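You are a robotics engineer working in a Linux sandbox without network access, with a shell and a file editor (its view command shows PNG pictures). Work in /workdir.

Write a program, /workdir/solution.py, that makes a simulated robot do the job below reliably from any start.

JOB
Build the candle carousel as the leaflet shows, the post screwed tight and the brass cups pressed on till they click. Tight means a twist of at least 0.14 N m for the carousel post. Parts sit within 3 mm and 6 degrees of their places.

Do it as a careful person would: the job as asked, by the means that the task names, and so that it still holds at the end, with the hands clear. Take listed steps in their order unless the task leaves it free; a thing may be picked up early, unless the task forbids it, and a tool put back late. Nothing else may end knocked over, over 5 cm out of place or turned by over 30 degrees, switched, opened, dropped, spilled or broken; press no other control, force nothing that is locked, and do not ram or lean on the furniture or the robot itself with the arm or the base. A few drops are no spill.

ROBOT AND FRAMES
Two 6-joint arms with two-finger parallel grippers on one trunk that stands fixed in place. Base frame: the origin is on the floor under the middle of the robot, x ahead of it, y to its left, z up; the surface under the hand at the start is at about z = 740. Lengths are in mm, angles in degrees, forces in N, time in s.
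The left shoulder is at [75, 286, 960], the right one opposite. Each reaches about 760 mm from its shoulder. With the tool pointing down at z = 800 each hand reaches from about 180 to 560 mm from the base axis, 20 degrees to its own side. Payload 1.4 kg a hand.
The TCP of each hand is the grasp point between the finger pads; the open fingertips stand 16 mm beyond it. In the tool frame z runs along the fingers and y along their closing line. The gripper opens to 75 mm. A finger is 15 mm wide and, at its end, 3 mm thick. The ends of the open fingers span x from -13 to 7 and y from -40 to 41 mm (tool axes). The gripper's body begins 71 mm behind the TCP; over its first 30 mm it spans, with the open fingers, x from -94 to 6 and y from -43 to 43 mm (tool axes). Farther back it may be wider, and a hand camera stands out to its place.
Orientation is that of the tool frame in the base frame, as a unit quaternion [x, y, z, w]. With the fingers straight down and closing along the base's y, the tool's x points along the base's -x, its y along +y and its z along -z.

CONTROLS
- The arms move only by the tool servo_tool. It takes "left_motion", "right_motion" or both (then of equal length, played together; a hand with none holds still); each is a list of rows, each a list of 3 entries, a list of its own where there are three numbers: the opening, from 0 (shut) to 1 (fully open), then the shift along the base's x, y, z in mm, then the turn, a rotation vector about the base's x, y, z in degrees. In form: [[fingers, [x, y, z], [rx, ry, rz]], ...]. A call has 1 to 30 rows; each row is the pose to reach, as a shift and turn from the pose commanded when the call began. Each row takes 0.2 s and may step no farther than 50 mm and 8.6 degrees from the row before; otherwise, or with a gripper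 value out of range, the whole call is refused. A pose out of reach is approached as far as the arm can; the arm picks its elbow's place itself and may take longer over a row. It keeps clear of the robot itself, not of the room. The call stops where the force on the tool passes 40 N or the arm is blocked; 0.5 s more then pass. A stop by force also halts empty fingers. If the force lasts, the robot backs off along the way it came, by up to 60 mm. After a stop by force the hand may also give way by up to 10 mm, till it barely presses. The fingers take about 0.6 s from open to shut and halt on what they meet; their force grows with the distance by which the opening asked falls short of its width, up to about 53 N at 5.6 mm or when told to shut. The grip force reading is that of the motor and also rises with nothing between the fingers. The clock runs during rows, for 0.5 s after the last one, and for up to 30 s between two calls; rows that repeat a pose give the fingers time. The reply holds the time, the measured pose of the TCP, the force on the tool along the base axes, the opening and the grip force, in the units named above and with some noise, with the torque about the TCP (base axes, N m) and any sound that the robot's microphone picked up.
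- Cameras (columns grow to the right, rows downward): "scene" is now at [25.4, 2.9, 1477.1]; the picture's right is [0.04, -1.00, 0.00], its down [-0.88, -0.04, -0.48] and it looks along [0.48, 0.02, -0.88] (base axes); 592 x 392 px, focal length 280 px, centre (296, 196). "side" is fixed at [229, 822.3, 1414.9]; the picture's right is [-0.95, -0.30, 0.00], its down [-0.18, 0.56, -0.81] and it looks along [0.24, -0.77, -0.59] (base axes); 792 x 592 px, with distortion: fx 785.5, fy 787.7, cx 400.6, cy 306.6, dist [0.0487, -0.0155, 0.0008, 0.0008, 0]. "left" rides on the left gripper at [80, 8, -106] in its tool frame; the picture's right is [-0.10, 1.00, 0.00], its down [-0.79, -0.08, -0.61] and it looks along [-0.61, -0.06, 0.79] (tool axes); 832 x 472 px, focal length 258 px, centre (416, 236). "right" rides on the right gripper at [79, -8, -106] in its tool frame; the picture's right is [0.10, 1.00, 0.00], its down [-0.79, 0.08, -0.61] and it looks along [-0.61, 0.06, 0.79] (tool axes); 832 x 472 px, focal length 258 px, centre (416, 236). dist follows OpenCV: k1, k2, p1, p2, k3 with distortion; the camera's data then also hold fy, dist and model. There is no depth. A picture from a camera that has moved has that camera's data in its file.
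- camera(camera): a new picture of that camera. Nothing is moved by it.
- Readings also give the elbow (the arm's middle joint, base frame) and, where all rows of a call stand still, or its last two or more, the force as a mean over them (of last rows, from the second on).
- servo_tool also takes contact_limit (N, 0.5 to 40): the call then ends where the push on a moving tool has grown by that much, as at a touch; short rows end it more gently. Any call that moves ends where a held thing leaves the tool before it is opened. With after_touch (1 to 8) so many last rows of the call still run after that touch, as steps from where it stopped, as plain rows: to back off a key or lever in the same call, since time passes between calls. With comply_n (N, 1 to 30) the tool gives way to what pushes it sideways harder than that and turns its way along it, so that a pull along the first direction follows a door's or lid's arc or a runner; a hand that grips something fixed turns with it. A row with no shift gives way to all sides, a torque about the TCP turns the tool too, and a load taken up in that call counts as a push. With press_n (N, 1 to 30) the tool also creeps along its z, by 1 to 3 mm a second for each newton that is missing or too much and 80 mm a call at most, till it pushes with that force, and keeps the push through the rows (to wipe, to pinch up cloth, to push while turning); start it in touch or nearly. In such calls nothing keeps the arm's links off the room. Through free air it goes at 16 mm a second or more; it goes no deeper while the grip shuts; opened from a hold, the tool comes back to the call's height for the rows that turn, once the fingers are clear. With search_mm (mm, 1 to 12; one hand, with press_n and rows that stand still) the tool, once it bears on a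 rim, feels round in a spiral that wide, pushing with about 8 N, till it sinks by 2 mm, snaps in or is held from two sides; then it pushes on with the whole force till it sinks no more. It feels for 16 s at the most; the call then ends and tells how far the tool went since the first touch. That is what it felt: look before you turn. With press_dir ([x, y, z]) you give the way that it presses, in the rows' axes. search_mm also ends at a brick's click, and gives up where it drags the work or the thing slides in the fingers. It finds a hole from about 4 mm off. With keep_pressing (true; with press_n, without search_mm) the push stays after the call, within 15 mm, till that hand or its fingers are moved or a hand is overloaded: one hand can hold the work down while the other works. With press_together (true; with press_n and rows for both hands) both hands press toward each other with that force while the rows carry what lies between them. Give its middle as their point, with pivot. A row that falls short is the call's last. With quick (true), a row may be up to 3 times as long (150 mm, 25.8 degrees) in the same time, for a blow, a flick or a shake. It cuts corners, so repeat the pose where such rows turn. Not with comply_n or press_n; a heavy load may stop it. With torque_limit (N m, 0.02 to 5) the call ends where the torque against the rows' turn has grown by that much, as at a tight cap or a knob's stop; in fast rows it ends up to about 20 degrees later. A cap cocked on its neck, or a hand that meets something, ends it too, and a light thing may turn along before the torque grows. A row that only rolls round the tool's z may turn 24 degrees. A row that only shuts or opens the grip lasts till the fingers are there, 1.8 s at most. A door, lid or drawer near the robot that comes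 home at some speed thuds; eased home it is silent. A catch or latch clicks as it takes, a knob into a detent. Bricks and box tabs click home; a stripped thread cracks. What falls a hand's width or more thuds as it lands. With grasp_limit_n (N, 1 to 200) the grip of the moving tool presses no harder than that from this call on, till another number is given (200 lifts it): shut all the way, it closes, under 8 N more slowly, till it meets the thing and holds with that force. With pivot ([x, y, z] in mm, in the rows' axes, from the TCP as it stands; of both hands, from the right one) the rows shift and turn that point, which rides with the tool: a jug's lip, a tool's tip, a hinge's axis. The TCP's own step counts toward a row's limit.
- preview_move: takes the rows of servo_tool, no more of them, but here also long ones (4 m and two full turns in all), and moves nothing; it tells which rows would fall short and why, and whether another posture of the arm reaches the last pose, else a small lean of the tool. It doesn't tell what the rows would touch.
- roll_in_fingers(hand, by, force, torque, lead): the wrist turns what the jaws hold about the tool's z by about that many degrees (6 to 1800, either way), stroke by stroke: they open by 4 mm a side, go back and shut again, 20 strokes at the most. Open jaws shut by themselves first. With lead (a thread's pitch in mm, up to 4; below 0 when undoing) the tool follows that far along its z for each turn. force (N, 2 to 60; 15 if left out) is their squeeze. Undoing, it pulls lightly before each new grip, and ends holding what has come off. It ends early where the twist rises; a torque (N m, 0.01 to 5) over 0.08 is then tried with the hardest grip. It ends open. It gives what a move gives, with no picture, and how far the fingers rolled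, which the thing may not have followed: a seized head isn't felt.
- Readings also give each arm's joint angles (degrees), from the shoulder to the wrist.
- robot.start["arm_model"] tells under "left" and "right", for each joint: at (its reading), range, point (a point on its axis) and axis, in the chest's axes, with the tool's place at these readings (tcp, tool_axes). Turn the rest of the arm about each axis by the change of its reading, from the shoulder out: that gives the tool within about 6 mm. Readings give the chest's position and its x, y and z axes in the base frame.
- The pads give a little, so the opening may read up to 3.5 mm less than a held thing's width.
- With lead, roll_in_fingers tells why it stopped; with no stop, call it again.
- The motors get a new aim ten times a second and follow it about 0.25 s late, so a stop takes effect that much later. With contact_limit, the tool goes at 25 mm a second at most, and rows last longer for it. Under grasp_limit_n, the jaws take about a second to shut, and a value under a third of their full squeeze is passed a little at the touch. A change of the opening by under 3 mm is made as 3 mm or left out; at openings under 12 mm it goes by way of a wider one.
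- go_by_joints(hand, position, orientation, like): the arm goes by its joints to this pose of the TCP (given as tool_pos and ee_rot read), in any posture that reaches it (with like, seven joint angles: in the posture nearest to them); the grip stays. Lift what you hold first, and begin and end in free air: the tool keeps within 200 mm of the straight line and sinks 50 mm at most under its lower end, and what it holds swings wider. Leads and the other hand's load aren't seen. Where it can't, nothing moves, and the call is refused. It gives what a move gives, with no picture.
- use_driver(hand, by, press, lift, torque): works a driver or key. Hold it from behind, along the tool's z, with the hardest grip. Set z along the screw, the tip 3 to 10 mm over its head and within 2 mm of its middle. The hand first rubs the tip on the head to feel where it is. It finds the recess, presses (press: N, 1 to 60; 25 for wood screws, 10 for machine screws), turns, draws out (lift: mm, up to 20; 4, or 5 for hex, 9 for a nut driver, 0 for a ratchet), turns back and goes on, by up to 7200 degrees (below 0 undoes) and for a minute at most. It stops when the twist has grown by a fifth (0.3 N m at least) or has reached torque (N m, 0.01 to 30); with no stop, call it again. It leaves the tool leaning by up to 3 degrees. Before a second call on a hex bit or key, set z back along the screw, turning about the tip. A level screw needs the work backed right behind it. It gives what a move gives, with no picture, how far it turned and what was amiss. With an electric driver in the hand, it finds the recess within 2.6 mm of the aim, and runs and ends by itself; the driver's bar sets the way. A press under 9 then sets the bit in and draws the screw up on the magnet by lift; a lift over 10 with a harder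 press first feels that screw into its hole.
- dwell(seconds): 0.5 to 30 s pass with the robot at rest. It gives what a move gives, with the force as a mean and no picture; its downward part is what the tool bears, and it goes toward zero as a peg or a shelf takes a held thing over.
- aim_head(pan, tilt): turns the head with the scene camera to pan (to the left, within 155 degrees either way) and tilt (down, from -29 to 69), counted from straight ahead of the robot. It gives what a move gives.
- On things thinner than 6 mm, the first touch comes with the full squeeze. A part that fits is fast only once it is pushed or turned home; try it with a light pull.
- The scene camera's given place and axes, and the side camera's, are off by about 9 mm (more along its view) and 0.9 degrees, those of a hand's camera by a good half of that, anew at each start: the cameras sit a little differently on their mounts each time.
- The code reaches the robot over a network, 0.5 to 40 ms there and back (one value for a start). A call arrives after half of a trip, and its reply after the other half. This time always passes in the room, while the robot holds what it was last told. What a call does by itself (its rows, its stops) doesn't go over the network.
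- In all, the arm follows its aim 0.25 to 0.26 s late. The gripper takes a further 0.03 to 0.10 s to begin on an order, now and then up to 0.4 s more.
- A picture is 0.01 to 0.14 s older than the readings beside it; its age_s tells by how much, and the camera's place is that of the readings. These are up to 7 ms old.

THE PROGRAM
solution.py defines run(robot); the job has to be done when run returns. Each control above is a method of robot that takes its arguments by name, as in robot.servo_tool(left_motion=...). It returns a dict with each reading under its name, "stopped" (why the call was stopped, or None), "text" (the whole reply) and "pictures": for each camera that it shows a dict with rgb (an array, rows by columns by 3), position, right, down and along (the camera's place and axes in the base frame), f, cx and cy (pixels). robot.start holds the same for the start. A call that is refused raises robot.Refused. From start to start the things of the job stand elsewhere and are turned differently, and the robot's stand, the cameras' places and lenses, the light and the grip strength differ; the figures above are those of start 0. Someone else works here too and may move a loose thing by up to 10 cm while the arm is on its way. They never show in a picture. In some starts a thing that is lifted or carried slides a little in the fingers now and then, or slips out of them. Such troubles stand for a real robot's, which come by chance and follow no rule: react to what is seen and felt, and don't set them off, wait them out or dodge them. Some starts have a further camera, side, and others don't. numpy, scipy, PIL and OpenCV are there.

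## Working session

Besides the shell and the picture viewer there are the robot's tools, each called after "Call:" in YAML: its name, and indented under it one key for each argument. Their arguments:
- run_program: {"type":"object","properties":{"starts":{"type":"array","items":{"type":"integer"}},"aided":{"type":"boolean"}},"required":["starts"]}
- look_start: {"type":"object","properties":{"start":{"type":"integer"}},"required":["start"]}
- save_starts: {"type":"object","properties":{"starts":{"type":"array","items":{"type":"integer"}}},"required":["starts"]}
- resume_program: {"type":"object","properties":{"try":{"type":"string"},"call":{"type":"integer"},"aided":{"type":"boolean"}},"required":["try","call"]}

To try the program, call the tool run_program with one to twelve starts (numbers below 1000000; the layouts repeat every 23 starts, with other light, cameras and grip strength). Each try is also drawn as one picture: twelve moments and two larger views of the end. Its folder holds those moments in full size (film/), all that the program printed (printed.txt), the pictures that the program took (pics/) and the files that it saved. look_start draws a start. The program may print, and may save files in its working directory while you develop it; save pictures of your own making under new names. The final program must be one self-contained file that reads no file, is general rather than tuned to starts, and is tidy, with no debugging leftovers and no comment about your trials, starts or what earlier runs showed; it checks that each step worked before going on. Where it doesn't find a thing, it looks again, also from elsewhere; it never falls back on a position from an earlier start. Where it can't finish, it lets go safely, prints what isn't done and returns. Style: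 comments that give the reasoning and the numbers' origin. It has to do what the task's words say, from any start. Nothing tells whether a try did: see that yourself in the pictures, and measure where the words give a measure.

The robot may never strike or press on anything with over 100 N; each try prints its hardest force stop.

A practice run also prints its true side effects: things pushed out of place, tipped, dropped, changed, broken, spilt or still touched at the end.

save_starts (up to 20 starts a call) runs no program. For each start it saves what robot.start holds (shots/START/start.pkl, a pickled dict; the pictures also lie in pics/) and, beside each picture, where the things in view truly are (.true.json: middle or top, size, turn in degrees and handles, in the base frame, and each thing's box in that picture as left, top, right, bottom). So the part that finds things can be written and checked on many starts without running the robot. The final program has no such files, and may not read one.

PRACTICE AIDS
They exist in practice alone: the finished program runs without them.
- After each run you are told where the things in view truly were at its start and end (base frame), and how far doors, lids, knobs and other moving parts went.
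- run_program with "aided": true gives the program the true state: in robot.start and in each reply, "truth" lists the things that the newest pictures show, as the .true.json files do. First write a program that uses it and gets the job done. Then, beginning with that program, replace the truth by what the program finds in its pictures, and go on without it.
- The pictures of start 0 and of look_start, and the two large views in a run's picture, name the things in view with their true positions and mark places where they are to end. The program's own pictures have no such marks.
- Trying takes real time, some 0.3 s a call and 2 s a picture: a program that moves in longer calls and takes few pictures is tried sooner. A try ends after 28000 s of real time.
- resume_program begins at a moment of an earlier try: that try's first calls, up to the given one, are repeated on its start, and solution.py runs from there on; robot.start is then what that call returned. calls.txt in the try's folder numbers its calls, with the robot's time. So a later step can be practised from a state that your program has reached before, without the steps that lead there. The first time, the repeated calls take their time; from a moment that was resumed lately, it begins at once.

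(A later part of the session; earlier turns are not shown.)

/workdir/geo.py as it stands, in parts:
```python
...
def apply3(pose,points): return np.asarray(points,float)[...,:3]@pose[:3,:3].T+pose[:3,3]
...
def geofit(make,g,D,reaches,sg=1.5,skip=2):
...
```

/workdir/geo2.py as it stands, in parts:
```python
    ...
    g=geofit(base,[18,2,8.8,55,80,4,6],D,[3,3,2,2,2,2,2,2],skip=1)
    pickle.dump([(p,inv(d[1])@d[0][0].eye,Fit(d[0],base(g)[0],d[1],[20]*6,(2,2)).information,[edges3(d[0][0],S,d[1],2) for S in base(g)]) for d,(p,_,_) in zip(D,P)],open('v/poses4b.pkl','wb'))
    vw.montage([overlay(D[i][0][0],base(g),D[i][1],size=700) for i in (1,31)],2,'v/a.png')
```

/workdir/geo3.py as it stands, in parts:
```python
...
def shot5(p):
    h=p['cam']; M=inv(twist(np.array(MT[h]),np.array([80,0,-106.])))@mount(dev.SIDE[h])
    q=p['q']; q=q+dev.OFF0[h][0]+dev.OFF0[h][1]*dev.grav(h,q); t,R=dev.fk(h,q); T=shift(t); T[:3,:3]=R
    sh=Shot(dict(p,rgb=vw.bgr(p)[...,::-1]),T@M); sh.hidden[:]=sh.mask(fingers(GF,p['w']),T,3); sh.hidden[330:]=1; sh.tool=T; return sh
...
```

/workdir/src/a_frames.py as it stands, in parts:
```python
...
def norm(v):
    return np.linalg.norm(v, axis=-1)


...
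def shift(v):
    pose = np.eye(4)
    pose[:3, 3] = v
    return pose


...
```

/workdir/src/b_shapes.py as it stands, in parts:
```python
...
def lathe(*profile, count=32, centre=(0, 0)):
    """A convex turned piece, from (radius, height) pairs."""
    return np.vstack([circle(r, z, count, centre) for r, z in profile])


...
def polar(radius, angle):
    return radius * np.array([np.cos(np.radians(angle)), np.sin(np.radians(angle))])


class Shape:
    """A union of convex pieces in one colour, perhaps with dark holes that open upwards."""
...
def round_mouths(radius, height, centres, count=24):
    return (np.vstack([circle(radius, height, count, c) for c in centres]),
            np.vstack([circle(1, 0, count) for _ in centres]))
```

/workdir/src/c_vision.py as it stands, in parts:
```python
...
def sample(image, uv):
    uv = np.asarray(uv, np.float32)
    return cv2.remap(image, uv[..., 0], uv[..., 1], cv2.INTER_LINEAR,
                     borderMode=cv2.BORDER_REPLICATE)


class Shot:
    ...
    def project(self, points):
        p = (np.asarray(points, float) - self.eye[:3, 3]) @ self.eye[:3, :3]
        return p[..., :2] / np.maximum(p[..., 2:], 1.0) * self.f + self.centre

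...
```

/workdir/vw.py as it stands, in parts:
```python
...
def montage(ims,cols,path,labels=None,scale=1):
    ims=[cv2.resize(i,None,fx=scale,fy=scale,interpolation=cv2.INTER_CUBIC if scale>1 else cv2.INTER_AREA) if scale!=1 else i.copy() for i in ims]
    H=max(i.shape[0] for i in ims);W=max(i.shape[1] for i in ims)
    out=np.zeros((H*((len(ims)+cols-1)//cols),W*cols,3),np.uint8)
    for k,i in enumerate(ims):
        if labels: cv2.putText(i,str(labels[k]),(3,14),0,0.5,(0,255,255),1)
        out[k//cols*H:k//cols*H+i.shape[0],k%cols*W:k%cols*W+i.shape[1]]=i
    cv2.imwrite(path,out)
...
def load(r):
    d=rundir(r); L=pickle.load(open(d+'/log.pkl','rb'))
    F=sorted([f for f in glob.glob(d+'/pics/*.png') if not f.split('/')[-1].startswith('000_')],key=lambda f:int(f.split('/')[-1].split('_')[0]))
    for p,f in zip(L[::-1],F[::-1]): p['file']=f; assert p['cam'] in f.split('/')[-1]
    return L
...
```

View /workdir/v/a.png

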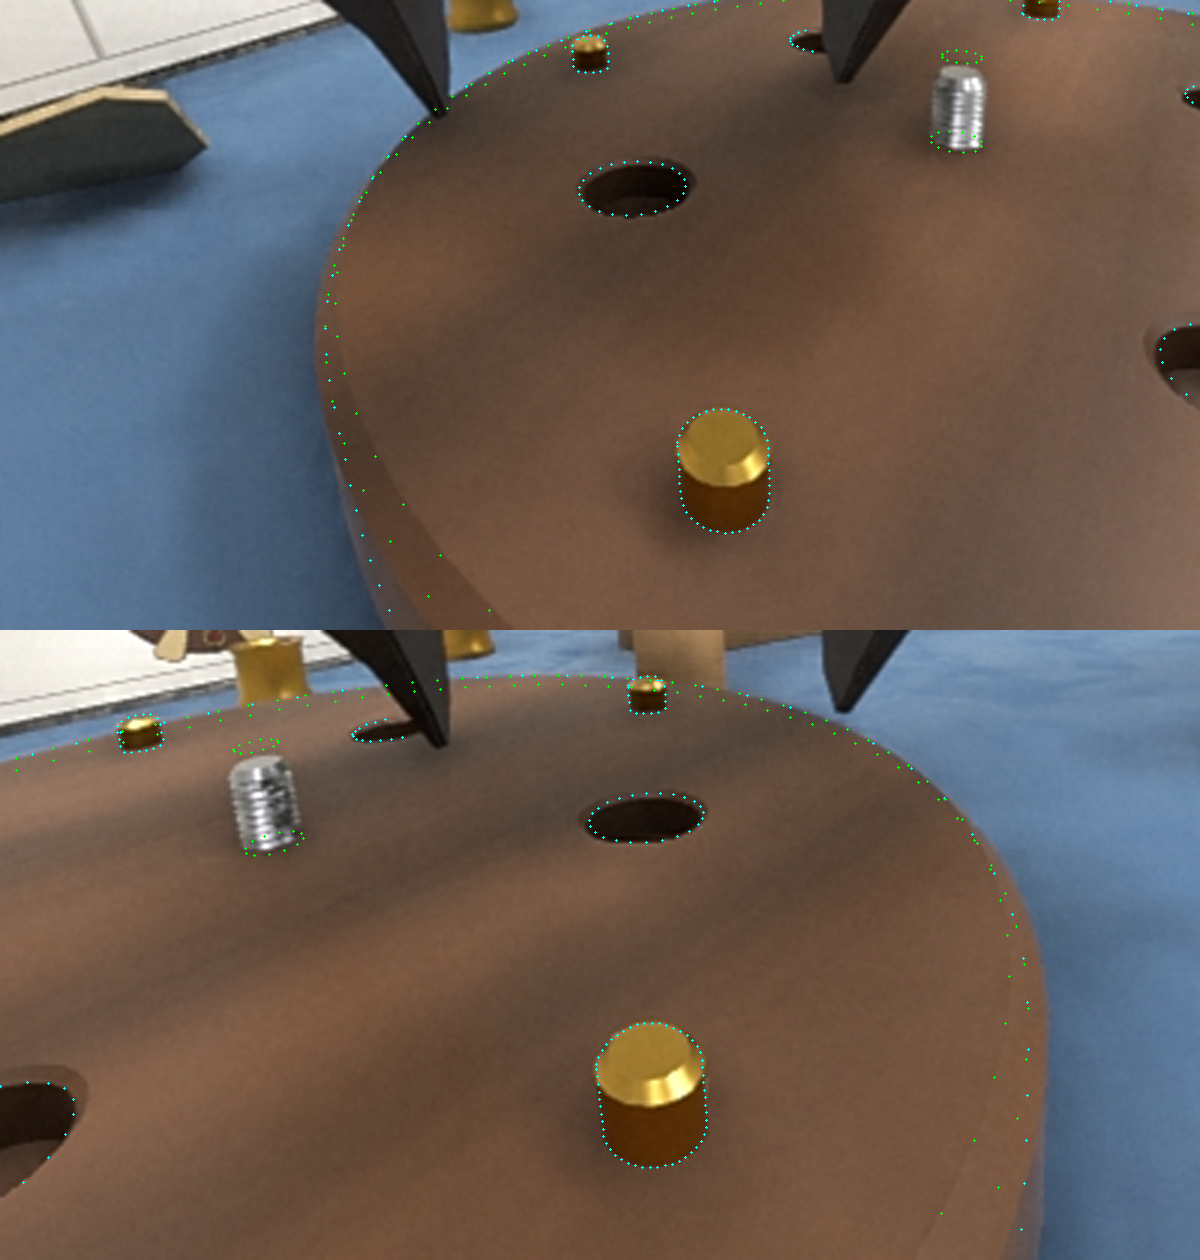

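```bash
cd /workdir; cat > geo4.py <<'E'
from geo3 import *
def base(g):
    zb,rb,ch,cw,rh,zh,Rh,Rp,rp,hp=g; zt=20
    return [Shape('brown',[lathe((rb,0),(100,zb),(100,zt-ch),(100-cw,zt),count=96)],round_mouths(rh,zh,[polar(Rh,45+90*k) for k in range(4)]))]+[Shape('brass',[lathe((rp,zt),(rp,zt+hp-1.2),(rp-1.2,zt+hp),count=24,centre=polar(Rp,90*k))]) for k in range(4)]
L=vw.load(5); T=shift([450,-5,740]); D=[[[shot5(p)],T,T,[5,5,5,1,1,1]] for p in L if p['tag']=='base']
g0=[2,98,3,3,8.4,19,55,78,4,6.5]
g=geofit(base,g0,D,[14,10,7,5,5,4,3,3,2,2,2,2,2,2],skip=3,sg=[.01,.01,.01,1,1,.01,1,1,1,1])
for d in D: print(gap(d[1],T))
E=[]
for p,e,_,_ in pickle.load(open('v/poses4b.pkl','rb')):
    sh=shot5(p); sh.eye=T@e; E.append([[sh],T,T,[20]*6])
g=geofit(lambda g:base(g)[:1],g0,E,[3,3,2,2,2,2,2,2],skip=1,sg=[1,1,.01,.01,1,1,1,1,1,1])
g=geofit(lambda g:base(g)[:1],g0,E,[3,3,2,2,2,2,2,2],skip=1,sg=[1,1,1,1,1,1,1,1,1,1])
pickle.dump([(p,inv(d[1])@d[0][0].eye,Fit(d[0],base(g)[0],d[1],[20]*6,(2,2)).information) for d,(p,_,_,_) in zip(E,pickle.load(open('v/poses4b.pkl','rb')))],open('v/poses4c.pkl','wb'))
# side views of the round parts, unrolled along their tangent generators
ims=[]
def side(sh,T,H,R,k=8):
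    c=apply3(inv(T),sh.eye[:3,3]); d=norm(c[:2]); a0=np.arctan2(c[1],c[0]); r,z=np.meshgrid(np.arange(-R,R,1/k),np.arange(H,-8,-1/k)); a=a0+np.sign(r)*np.arccos(np.abs(r)/d)
    im=sample(np.ascontiguousarray(sh.raw[...,::-1]),sh.project(apply3(T,np.stack([np.abs(r)*np.cos(a),np.abs(r)*np.sin(a),z],-1))))
    for zz in range(0,H,10): cv2.line(im,(0,(H-zz)*k),(20,(H-zz)*k),(0,255,255)); cv2.putText(im,str(zz),(20,(H-zz)*k+4),0,.4,(0,255,255))
    for rr in range(-R//5*5+5,R,5): im[::6,(rr+R)*k]=(0,255,255)
    return im
B=pickle.load(open('v/poses4c.pkl','rb'))
S=[shot5(p) for p in L]
for i in (9,18,31,32,33): ims.append(side(S[i],shift([495,-144,740]),160,22,5))
ims.append(side(S[18],shift([557,-210,746]),160,22,5)); ims.append(side(S[16],shift([297,-108,740]),80,22,8))
vw.montage(ims,7,'v/a.png')
E
export OMP_NUM_THREADS=1; time python3 geo4.py
```

```text
res 0.14 max 0.22 [ 2.   98.    3.    3.13  8.29 19.   54.07 78.08  3.96  6.17] 
   +- [0.01 0.01 0.01 0.09 0.03 0.01 0.04 0.03 0.02 0.04]
[-2.63  1.25  2.71 -0.55 -0.08  0.06]
[-0.94  3.19  3.53 -0.7  -0.1   0.24]
[-2.43  2.19  2.45 -0.86  0.36  0.15]
res 0.12 max 0.17 [ 2.22 98.    3.    3.    8.66 18.72 54.21 78.    4.    6.5 ] 
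   +- [0.13 1.   0.01 0.01 0.01 0.06 0.02 1.   1.   1.  ]
res 0.12 max 0.17 [ 2.18 98.    3.05  3.09  8.66 18.67 54.21 78.    4.    6.5 ] 
   +- [0.32 1.   0.29 0.34 0.01 0.3  0.02 1.   1.   1.  ]
real	0m11.554s
user	0m9.627s
sys	0m1.817s
```

View /workdir/v/a.png

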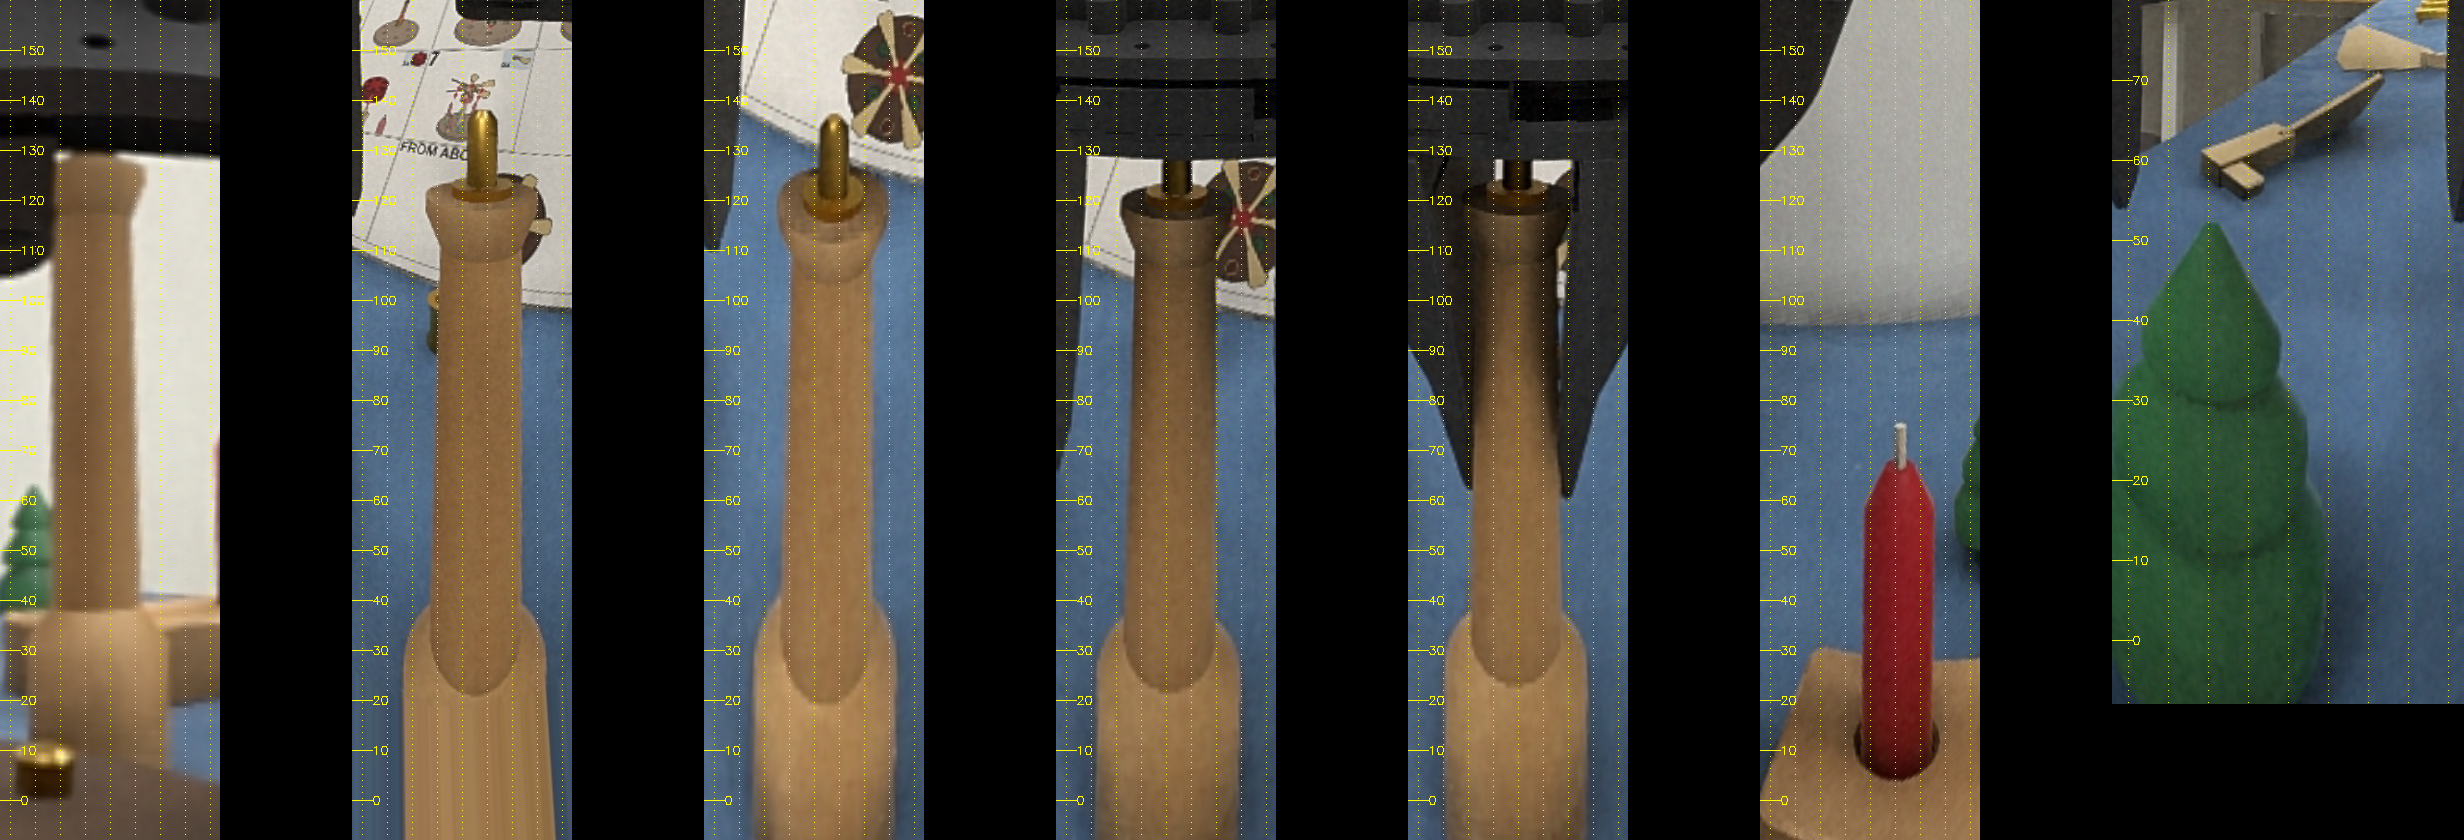

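```bash
cd /workdir; ls -la . src v runs | head -150; wc -l src/*.py *.py
```

```text
.:
total 120
drwxr-xr-x  9 agent agent  4096 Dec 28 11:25 .
drwxr-xr-x 22 root  root   4096 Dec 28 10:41 ..
drwxr-xr-x  2 agent agent  4096 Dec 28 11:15 __pycache__
-rw-r--r--  1 agent agent   132 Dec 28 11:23 build.py
-rw-r--r--  1 agent agent  1583 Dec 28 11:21 col.py
-rw-r--r--  1 agent agent  4908 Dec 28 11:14 dev.py
-rw-r--r--  1 agent agent  1906 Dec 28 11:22 fing.py
-rw-r--r--  1 agent agent  4257 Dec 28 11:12 fit0.py
-rw-r--r--  1 agent agent  2652 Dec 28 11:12 fit1.py
-rw-r--r--  1 agent agent  3164 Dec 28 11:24 geo.py
-rw-r--r--  1 agent agent  3423 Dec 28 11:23 geo1.py
-rw-r--r--  1 agent agent  1213 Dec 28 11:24 geo2.py
-rw-r--r--  1 agent agent  1719 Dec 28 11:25 geo3.py
-rw-r--r--  1 agent agent  1983 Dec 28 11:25 geo4.py
-rw-r--r--  1 agent agent  1458 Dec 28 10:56 kin0.py
-rw-r--r--  1 agent agent 15792 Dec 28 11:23 main.py
drwxr-xr-x  2 agent agent  4096 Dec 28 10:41 pics
drwxr-xr-x  5 agent agent  4096 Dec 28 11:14 runs
drwxr-xr-x 25 agent agent  4096 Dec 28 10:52 shots
-rw-r--r--  1 agent agent  2301 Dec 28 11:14 solution.py
drwxr-xr-x  2 agent agent  4096 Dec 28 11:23 src
drwxr-xr-x  3 agent agent  4096 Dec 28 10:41 start0
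-rw-r--r--  1 agent agent   364 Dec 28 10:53 truth.py
drwxr-xr-x  2 agent agent  4096 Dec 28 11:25 v
-rw-r--r--  1 agent agent  1527 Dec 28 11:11 vw.py

runs:
total 20
drwxr-xr-x 5 agent agent 4096 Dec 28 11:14 .
drwxr-xr-x 9 agent agent 4096 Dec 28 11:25 ..
drwxr-xr-x 4 agent agent 4096 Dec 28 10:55 003_start0
drwxr-xr-x 4 agent agent 4096 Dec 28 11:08 004_start0
drwxr-xr-x 4 agent agent 4096 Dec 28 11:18 005_start0

src:
total 28
drwxr-xr-x 2 agent agent  4096 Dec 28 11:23 .
drwxr-xr-x 9 agent agent  4096 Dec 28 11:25 ..
-rw-r--r-- 1 agent agent  2822 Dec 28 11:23 a_frames.py
-rw-r--r-- 1 agent agent  1864 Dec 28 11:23 b_shapes.py
-rw-r--r-- 1 agent agent 11106 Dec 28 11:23 c_vision.py

v:
total 20372
drwxr-xr-x 2 agent agent    4096 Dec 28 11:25 .
drwxr-xr-x 9 agent agent    4096 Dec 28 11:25 ..
-rw-r--r-- 1 agent agent 1653687 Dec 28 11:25 a.png
-rw-r--r-- 1 agent agent  172837 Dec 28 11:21 b.png
-rw-r--r-- 1 agent agent  361054 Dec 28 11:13 out4.pkl
-rw-r--r-- 1 agent agent  186579 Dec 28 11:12 poses4.pkl
-rw-r--r-- 1 agent agent 1414605 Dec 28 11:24 poses4b.pkl
-rw-r--r-- 1 agent agent  206088 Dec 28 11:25 poses4c.pkl
-rw-r--r-- 1 agent agent 4189528 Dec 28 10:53 scene0.png
-rw-r--r-- 1 agent agent 3715882 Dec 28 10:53 scene1.png
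-rw-r--r-- 1 agent agent 4607458 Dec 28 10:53 side0.png
-rw-r--r-- 1 agent agent 4325298 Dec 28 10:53 side1.png
  102 src/a_frames.py
   46 src/b_shapes.py
  224 src/c_vision.py
    3 build.py
   24 col.py
   90 dev.py
   30 fing.py
   72 fit0.py
   38 fit1.py
   51 geo.py
   53 geo1.py
   15 geo2.py
   26 geo3.py
   27 geo4.py
   26 kin0.py
  372 main.py
   35 solution.py
   10 truth.py
   25 vw.py
 1269 total
```

```bash
cd /workdir; cat src/a_frames.py src/b_shapes.py src/c_vision.py
```

```text
"""Builds the candle carousel in the leaflet's order: post, trees, cups, candles, hub, vanes.

The motors' readings miss the true hand by degrees, so everything rests on the hand cameras:
the arms are first calibrated on the carousel's base, every part is found by fitting its shape
to pictures, and each part is steered onto its seat with both of them in one picture.
Lengths are in mm, angles in degrees, and a pose is a 4 x 4 matrix.
"""
import itertools
from functools import cached_property

import cv2
import numpy as np
from scipy import ndimage
from scipy.optimize import least_squares
from scipy.spatial import ConvexHull, cKDTree
from scipy.spatial.transform import Rotation


class Trouble(Exception):
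    """One attempt at a step went wrong; the caller may look again and retry."""


# ---------------------------------------------------------------------------------------------
# Poses
# ---------------------------------------------------------------------------------------------

X, Y, Z = np.eye(3)
TABLE = 740.0


def norm(v):
    return np.linalg.norm(v, axis=-1)


def unit(v):
    return v / np.maximum(norm(v), 1e-9)[..., None]


def wrap(angle, period=360.0):
    return (angle + period / 2) % period - period / 2


def ramp(x, zero, one):
    return np.clip((x - zero) / (one - zero), 0, 1)


def shift(v):
    pose = np.eye(4)
    pose[:3, 3] = v
    return pose


def turn(rotvec, about=(0, 0, 0)):
    pose = np.eye(4)
    pose[:3, :3] = cv2.Rodrigues(np.radians(np.asarray(rotvec, float)))[0]
    pose[:3, 3] = about - pose[:3, :3] @ about
    return pose


def twist(step, about):
    """A turn by step[3:] about a point, then a shift by step[:3]."""
    return shift(step[:3]) @ turn(step[3:], about)


def inv(pose):
    return np.linalg.inv(pose)


def apply(pose, points):
    return np.asarray(points, float) @ pose[:3, :3].T + pose[:3, 3]


def rotvec(pose):
    return Rotation.from_matrix(pose[..., :3, :3]).as_rotvec(degrees=True)


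def gap(to, start, point=(0, 0, 0)):
    """The twist from one pose to another, about a point given in the body's own frame."""
    return np.r_[apply(to, point) - apply(start, point), rotvec(to @ inv(start))]


def heading(v):
    return np.degrees(np.arctan2(v[1], v[0]))


def angle_between(a, b):
    return np.degrees(np.arctan2(norm(np.cross(a, b)), np.dot(a, b)))


def tilt(pose):
    return angle_between(pose[:3, 2], Z)


def swing(a, b):
    """The shortest rotation vector that takes direction a to direction b."""
    return unit(np.cross(a, b)) * angle_between(a, b)


def tool_pose(position, yaw=0.0, pitch=0.0, roll=0.0):
    """Fingers down, the camera looking along yaw; pitch leans the fingertips that way."""
    return (shift(position) @ turn(yaw * Z) @ turn(roll * X) @ turn(-pitch * Y)
            @ np.diag([-1.0, 1, -1, 1]))


# ---------------------------------------------------------------------------------------------
# Shapes. All sizes were measured in close pictures. A round part's origin is the middle of its
# underside, with z along its axis.
# ---------------------------------------------------------------------------------------------

def circle(radius, height, count=32, centre=(0, 0)):
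    a = np.radians(np.arange(count) * 360 / count)
    return np.c_[centre[0] + radius * np.cos(a), centre[1] + radius * np.sin(a),
                 np.full(count, float(height))]


def lathe(*profile, count=32, centre=(0, 0)):
    """A convex turned piece, from (radius, height) pairs."""
    return np.vstack([circle(r, z, count, centre) for r, z in profile])


def box(xs, ys, zs):
    return np.array(list(itertools.product(xs, ys, zs)), float)


def polar(radius, angle):
    return radius * np.array([np.cos(np.radians(angle)), np.sin(np.radians(angle))])


class Shape:
    """A union of convex pieces in one colour, perhaps with dark holes that open upwards."""

    def __init__(self, colour, pieces, mouths=None):
        self.colour, self.pieces, self.mouths = colour, pieces, mouths
        self.corners = np.vstack(pieces) if pieces else mouths[0]
        self.middle = (self.corners.min(0) + self.corners.max(0)) / 2

    @cached_property
    def planes(self):
        return [np.unique(ConvexHull(piece).equations.round(4), axis=0) for piece in self.pieces]

    def distance(self, points):
        """From each point to the shape (a little short near corners); negative inside."""
        return np.min([(points @ p[:, :3].T + p[:, 3]).max(1) for p in self.planes], axis=0)


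def round_mouths(radius, height, centres, count=24):
    return (np.vstack([circle(radius, height, count, c) for c in centres]),
            np.vstack([circle(1, 0, count) for _ in centres]))


# ---------------------------------------------------------------------------------------------
# Pictures
# ---------------------------------------------------------------------------------------------

TABLE_RGB = np.float32([95, 122, 150])  # every picture is balanced so that the table has this


def sample(image, uv):
    uv = np.asarray(uv, np.float32)
    return cv2.remap(image, uv[..., 0], uv[..., 1], cv2.INTER_LINEAR,
                     borderMode=cv2.BORDER_REPLICATE)


class Shot:
    """A hand camera's picture, with the true pose of the camera as far as it is known."""

    def __init__(self, picture, eye):
        self.raw, self.eye = picture["rgb"], eye
        self.f = picture["f"]
        self.centre = np.array([picture["cx"], picture["cy"]]) - 0.5
        self.hidden = np.zeros(self.raw.shape[:2], np.float32)  # 1 where the gripper is
        self.maps = {}

    @cached_property
    def rgb(self):
        rgb = self.raw.astype(np.float32)
        some = rgb[::4, ::4].reshape(-1, 3)
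        blue = some[(some[:, 2] > 1.35 * some[:, 0]) & (some[:, 2] > 1.1 * some[:, 1])
                    & (some[:, 2] > 80)]
        return rgb * (TABLE_RGB / np.median(blue, axis=0)) if len(blue) > 300 else rgb

    @cached_property
    def logs(self):
        """log(R/G), log(G/B), which shade hardly changes, and the log of the brightness."""
        r, g, b = cv2.split(np.log(cv2.GaussianBlur(self.rgb, (0, 0), 0.6) + 4))
        return r - g, g - b, np.maximum(np.maximum(r, g), b) - np.float32(np.log(154))

    def colour(self, name):
        """How well each pixel has a material's colour, from 0 to 1."""
        if name not in self.maps:
            self.maps[name] = COLOURS[name](*self.logs).astype(np.float32)
        return self.maps[name]

    def project(self, points):
        p = (np.asarray(points, float) - self.eye[:3, 3]) @ self.eye[:3, :3]
        return p[..., :2] / np.maximum(p[..., 2:], 1.0) * self.f + self.centre

    def sees(self, uv):
        rows, columns = self.hidden.shape
        inside = (uv > 3).all(-1) & (uv[..., 0] < columns - 4) & (uv[..., 1] < rows - 4)
        return inside & (sample(self.hidden, uv[None])[0] < 0.5)

    def flat(self, image, height, origin, size, cell):
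        """The picture laid onto a level plane; the result's rows run along x."""
        grid = np.array([[0, cell, origin[0]], [cell, 0, origin[1]], [0, 0, height], [0, 0, 1]])
        lens = np.array([[self.f, 0, self.centre[0]], [0, self.f, self.centre[1]], [0, 0, 1]])
        to_picture = lens @ inv(self.eye)[:3] @ grid
        flat = cv2.warpPerspective(image, to_picture, (size[1], size[0]),
                                   flags=cv2.INTER_LINEAR | cv2.WARP_INVERSE_MAP)
        depth = (to_picture[2, 0] * np.arange(size[1]) + to_picture[2, 2]
                 + to_picture[2, 1] * np.arange(size[0])[:, None])
        flat[depth < 20] = 0
        return flat

    def hulls(self, shape, pose):
        return [cv2.convexHull(self.project(apply(pose, piece)).astype(np.float32))[:, 0]
                for piece in shape.pieces]

    def mask(self, shape, pose, grow=0):
        mask = np.zeros(self.hidden.shape, np.uint8)
        for hull in self.hulls(shape, pose):
            cv2.fillConvexPoly(mask, np.int32(np.clip(hull, -3000, 3000) * 8), 1, shift=3)
        return cv2.dilate(mask, np.ones((2 * grow + 1,) * 2, np.uint8)) if grow else mask


def hue(u, v):
    return np.degrees(np.arctan2(u, v))


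# u = log(R/G), v = log(G/B), w = log brightness, as Shot.logs gives them. Typical (u, v), read
# off balanced pictures: table (-.25, -.21), base (.37, .28), post (.27, .40), vane (.11, .30),
# brass (.2, 1), red (1, 0), tree (-.6, .4), fingers and paper (0, 0).
COLOURS = {
    "table": lambda u, v, w: ramp(-u - v, 0.1, 0.3) * ramp(-v, 0.0, 0.1),
    "green": lambda u, v, w: ramp(np.minimum(-u, v + 0.1), 0.08, 0.25),
    "red": lambda u, v, w: ramp(u - 1.2 * np.maximum(v, 0), 0.28, 0.5),
    "brown": lambda u, v, w: (ramp(u + v, 0.1, 0.35) * ramp(hue(u, v), 36, 44)
                              * ramp(hue(u, v), 85, 72)),
    "beech": lambda u, v, w: (ramp(u + v, 0.3, 0.48) * ramp(hue(u, v), 45, 39)
                              * ramp(hue(u, v), 20, 27) * ramp(v, 0.85, 0.65)),
    "birch": lambda u, v, w: (ramp(u + v, 0.12, 0.24) * ramp(hue(u, v), 38, 30)
                              * ramp(hue(u, v), -10, 5) * ramp(v, 0.7, 0.55)),
    "brass": lambda u, v, w: ramp(v - 0.8 * np.abs(u), 0.25, 0.45),
    "dark": lambda u, v, w: ramp(w, -0.35, -0.7) * ramp(np.hypot(u, v), 0.26, 0.14),
    "shade": lambda u, v, w: -1.6 * w,
}


def silhouette(shot, shape, pose, spacing=2.5):
    """Points on the outline of a union of convex pieces, and its outward normals there."""
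    rings = []
    for piece in shape.pieces:
        uv = shot.project(apply(pose, piece))
        order = cv2.convexHull(uv.astype(np.float32), returnPoints=False)[:, 0]
        corners = uv[order]
        sides = np.roll(corners, -1, axis=0) - corners
        rings.append((piece[order], corners, unit(sides[:, ::-1] * [1, -1]), norm(sides)))
    points, normals = [], []
    for own, (piece, corners, outward, lengths) in enumerate(rings):
        ends = np.r_[0, np.cumsum(lengths)]
        along = np.arange(0.3, ends[-1], max(spacing, ends[-1] / 200))
        k = np.searchsorted(ends, along) - 1
        share = ((along - ends[k]) / lengths[k])[:, None]
        on = piece[k] * (1 - share) + np.roll(piece, -1, axis=0)[k] * share
        beside = shot.project(apply(pose, on)) + 0.8 * outward[k]
        free = np.ones(len(k), bool)
        for other, (_, corners2, outward2, _) in enumerate(rings):
            if other != own:
                free &= (beside @ outward2.T - (corners2 * outward2).sum(1)).max(1) > 0
        points.append(on[free])
        normals.append(outward[k][free])
    return np.vstack(points), np.vstack(normals)


def mouth_edges(shot, shape, pose):
    """Points round the mouths of holes that face the camera, with normals out of the hole."""
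    points, outward = shape.mouths
    world = apply(pose, points)
    facing = unit(shot.eye[:3, 3] - world) @ pose[:3, 2] > 0.25
    along = shot.project(apply(pose, points + 0.1 * np.cross(Z, outward))) - shot.project(world)
    return points[facing], unit(along[:, ::-1] * [-1, 1])[facing]


def seek(shot, uv, normals, colour, reach):
    """Along each normal, the place where a colour ends: offsets in pixels, and weights.

    The colour map only picks the edge. Its exact place is where the picture itself changes
    fastest, which does not depend on thresholds.
    """
    steps = np.arange(-reach - 3, reach + 3.1, 0.5)
    lines = uv[:, None] + steps[:, None] * normals[:, None]
    beside = 0.8 * normals[:, None, ::-1] * [1, -1]
    rgb, amount = (sum(sample(image, lines + k * beside) for k in (-1, 0, 1)) / 3
                   for image in (shot.rgb, shot.colour(colour)))
    change = norm(ndimage.gaussian_filter1d(rgb, 1.3, axis=1, order=1)) * 2
    fall = ndimage.correlate1d(amount, np.array([1, 1, 1, 1, .5, 0, -.5, -1, -1, -1, -1]) / 4.5,
                               axis=1)
    peak = (change >= np.roll(change, 1, 1)) & (change > np.roll(change, -1, 1))
    merit = (np.clip(fall, 0, 1) * change / (change + 12) * peak * (np.abs(steps) <= reach)
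             * np.exp(-0.5 * (steps / reach) ** 2))
    k, rows = np.clip(merit.argmax(1), 1, len(steps) - 2), np.arange(len(uv))
    before, at, after = change[rows, k - 1], change[rows, k], change[rows, k + 1]
    offset = steps[k] + 0.25 * (before - after) / np.minimum(before - 2 * at + after, -1e-6)
    weight = ramp(fall[rows, k], 0.1, 0.4) * ramp(at, 2.5, 10) * (merit[rows, k] > 0)
    return np.where(weight > 0, offset, 0), weight


def find_edges(shot, shape, pose, reach, covered=None):
    """A shape's edges in a picture: (points on the shape, normals, pixels found, weights)."""
    sets = [(*silhouette(shot, shape, pose), shape.colour)] if shape.pieces else []
    if shape.mouths is not None:
        sets.append((*mouth_edges(shot, shape, pose), "shade"))
    found = [(np.zeros((0, 3)), np.zeros((0, 2)), np.zeros((0, 2)), np.zeros(0))]
    for points, normals, colour in sets:
        if not len(points):
            continue
        uv = shot.project(apply(pose, points))
        seen = shot.sees(uv)
        if covered is not None:
            seen &= sample(covered, uv[None])[0] == 0
        if seen.any():
            offset, weight = seek(shot, uv[seen], normals[seen], colour, reach)
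            found.append((points[seen], normals[seen],
                          uv[seen] + offset[:, None] * normals[seen], weight))
    return [np.concatenate(column) for column in zip(*found)]


def edge_equations(shot, pose, edges, about):
    """How far the edges miss (pixels), and how a twist of the shape about a point changes it."""
    points, normals, pixels, _ = edges
    world = apply(pose, points)
    p = (world - shot.eye[:3, 3]) @ shot.eye[:3, :3]
    slope = np.c_[normals, -(normals * p[:, :2]).sum(1) / p[:, 2]] * shot.f / p[:, 2:]
    slope = slope @ shot.eye[:3, :3].T
    miss = ((shot.project(world) - pixels) * normals).sum(1)
    return miss, np.c_[slope, np.radians(np.cross(world - about, slope))]


EDGE_NOISE = 0.7  # pixels; twice the scatter of one point, since neighbours err alike


class Fit:
    """A shape's pose in one or more pictures, found by pulling its edges onto theirs.

    `spread` tells how far the pose may be from `prior` (one sigma: three shifts of the shape's
    middle and three turns, along `axes`). `share` is the part of the edges in view that lie
    where they should, which tells whether the thing is there at all.
    """

    def __init__(self, shots, shape, prior, spread, reaches=(8, 5, 3, 2, 2), start=None,
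                 axes=np.eye(3), covered=None):
        stiffness = np.kron(np.eye(2), axes[:3, :3]) / np.asarray(spread, float)
        stiffness = stiffness @ stiffness.T
        covered = covered or [None] * len(shots)
        pose = prior if start is None else start
        for reach in reaches:
            self.edges = [find_edges(s, shape, pose, reach, c) for s, c in zip(shots, covered)]
            strength = np.concatenate([e[3] for e in self.edges])
            for width in (reach / 2, reach / 3, reach / 4):
                about = apply(pose, shape.middle)
                miss, slope = map(np.concatenate, zip(*(
                    edge_equations(s, pose, e, about) for s, e in zip(shots, self.edges))))
                weight = strength / (1 + (miss / width) ** 2) ** 2 / EDGE_NOISE ** 2
                self.information = slope.T * weight @ slope
                step = np.linalg.solve(
                    self.information + stiffness,
                    stiffness @ gap(prior, pose, shape.middle) - slope.T @ (weight * miss))
                pose = twist(step, about) @ pose
        self.pose = pose
        self.count = len(miss)
        self.share = ((np.abs(miss) < 1.1) & (strength > 0.2)).sum() / max(len(miss), 20)
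        self.doubt = np.sqrt(np.diag(inv(self.information + stiffness)))
```

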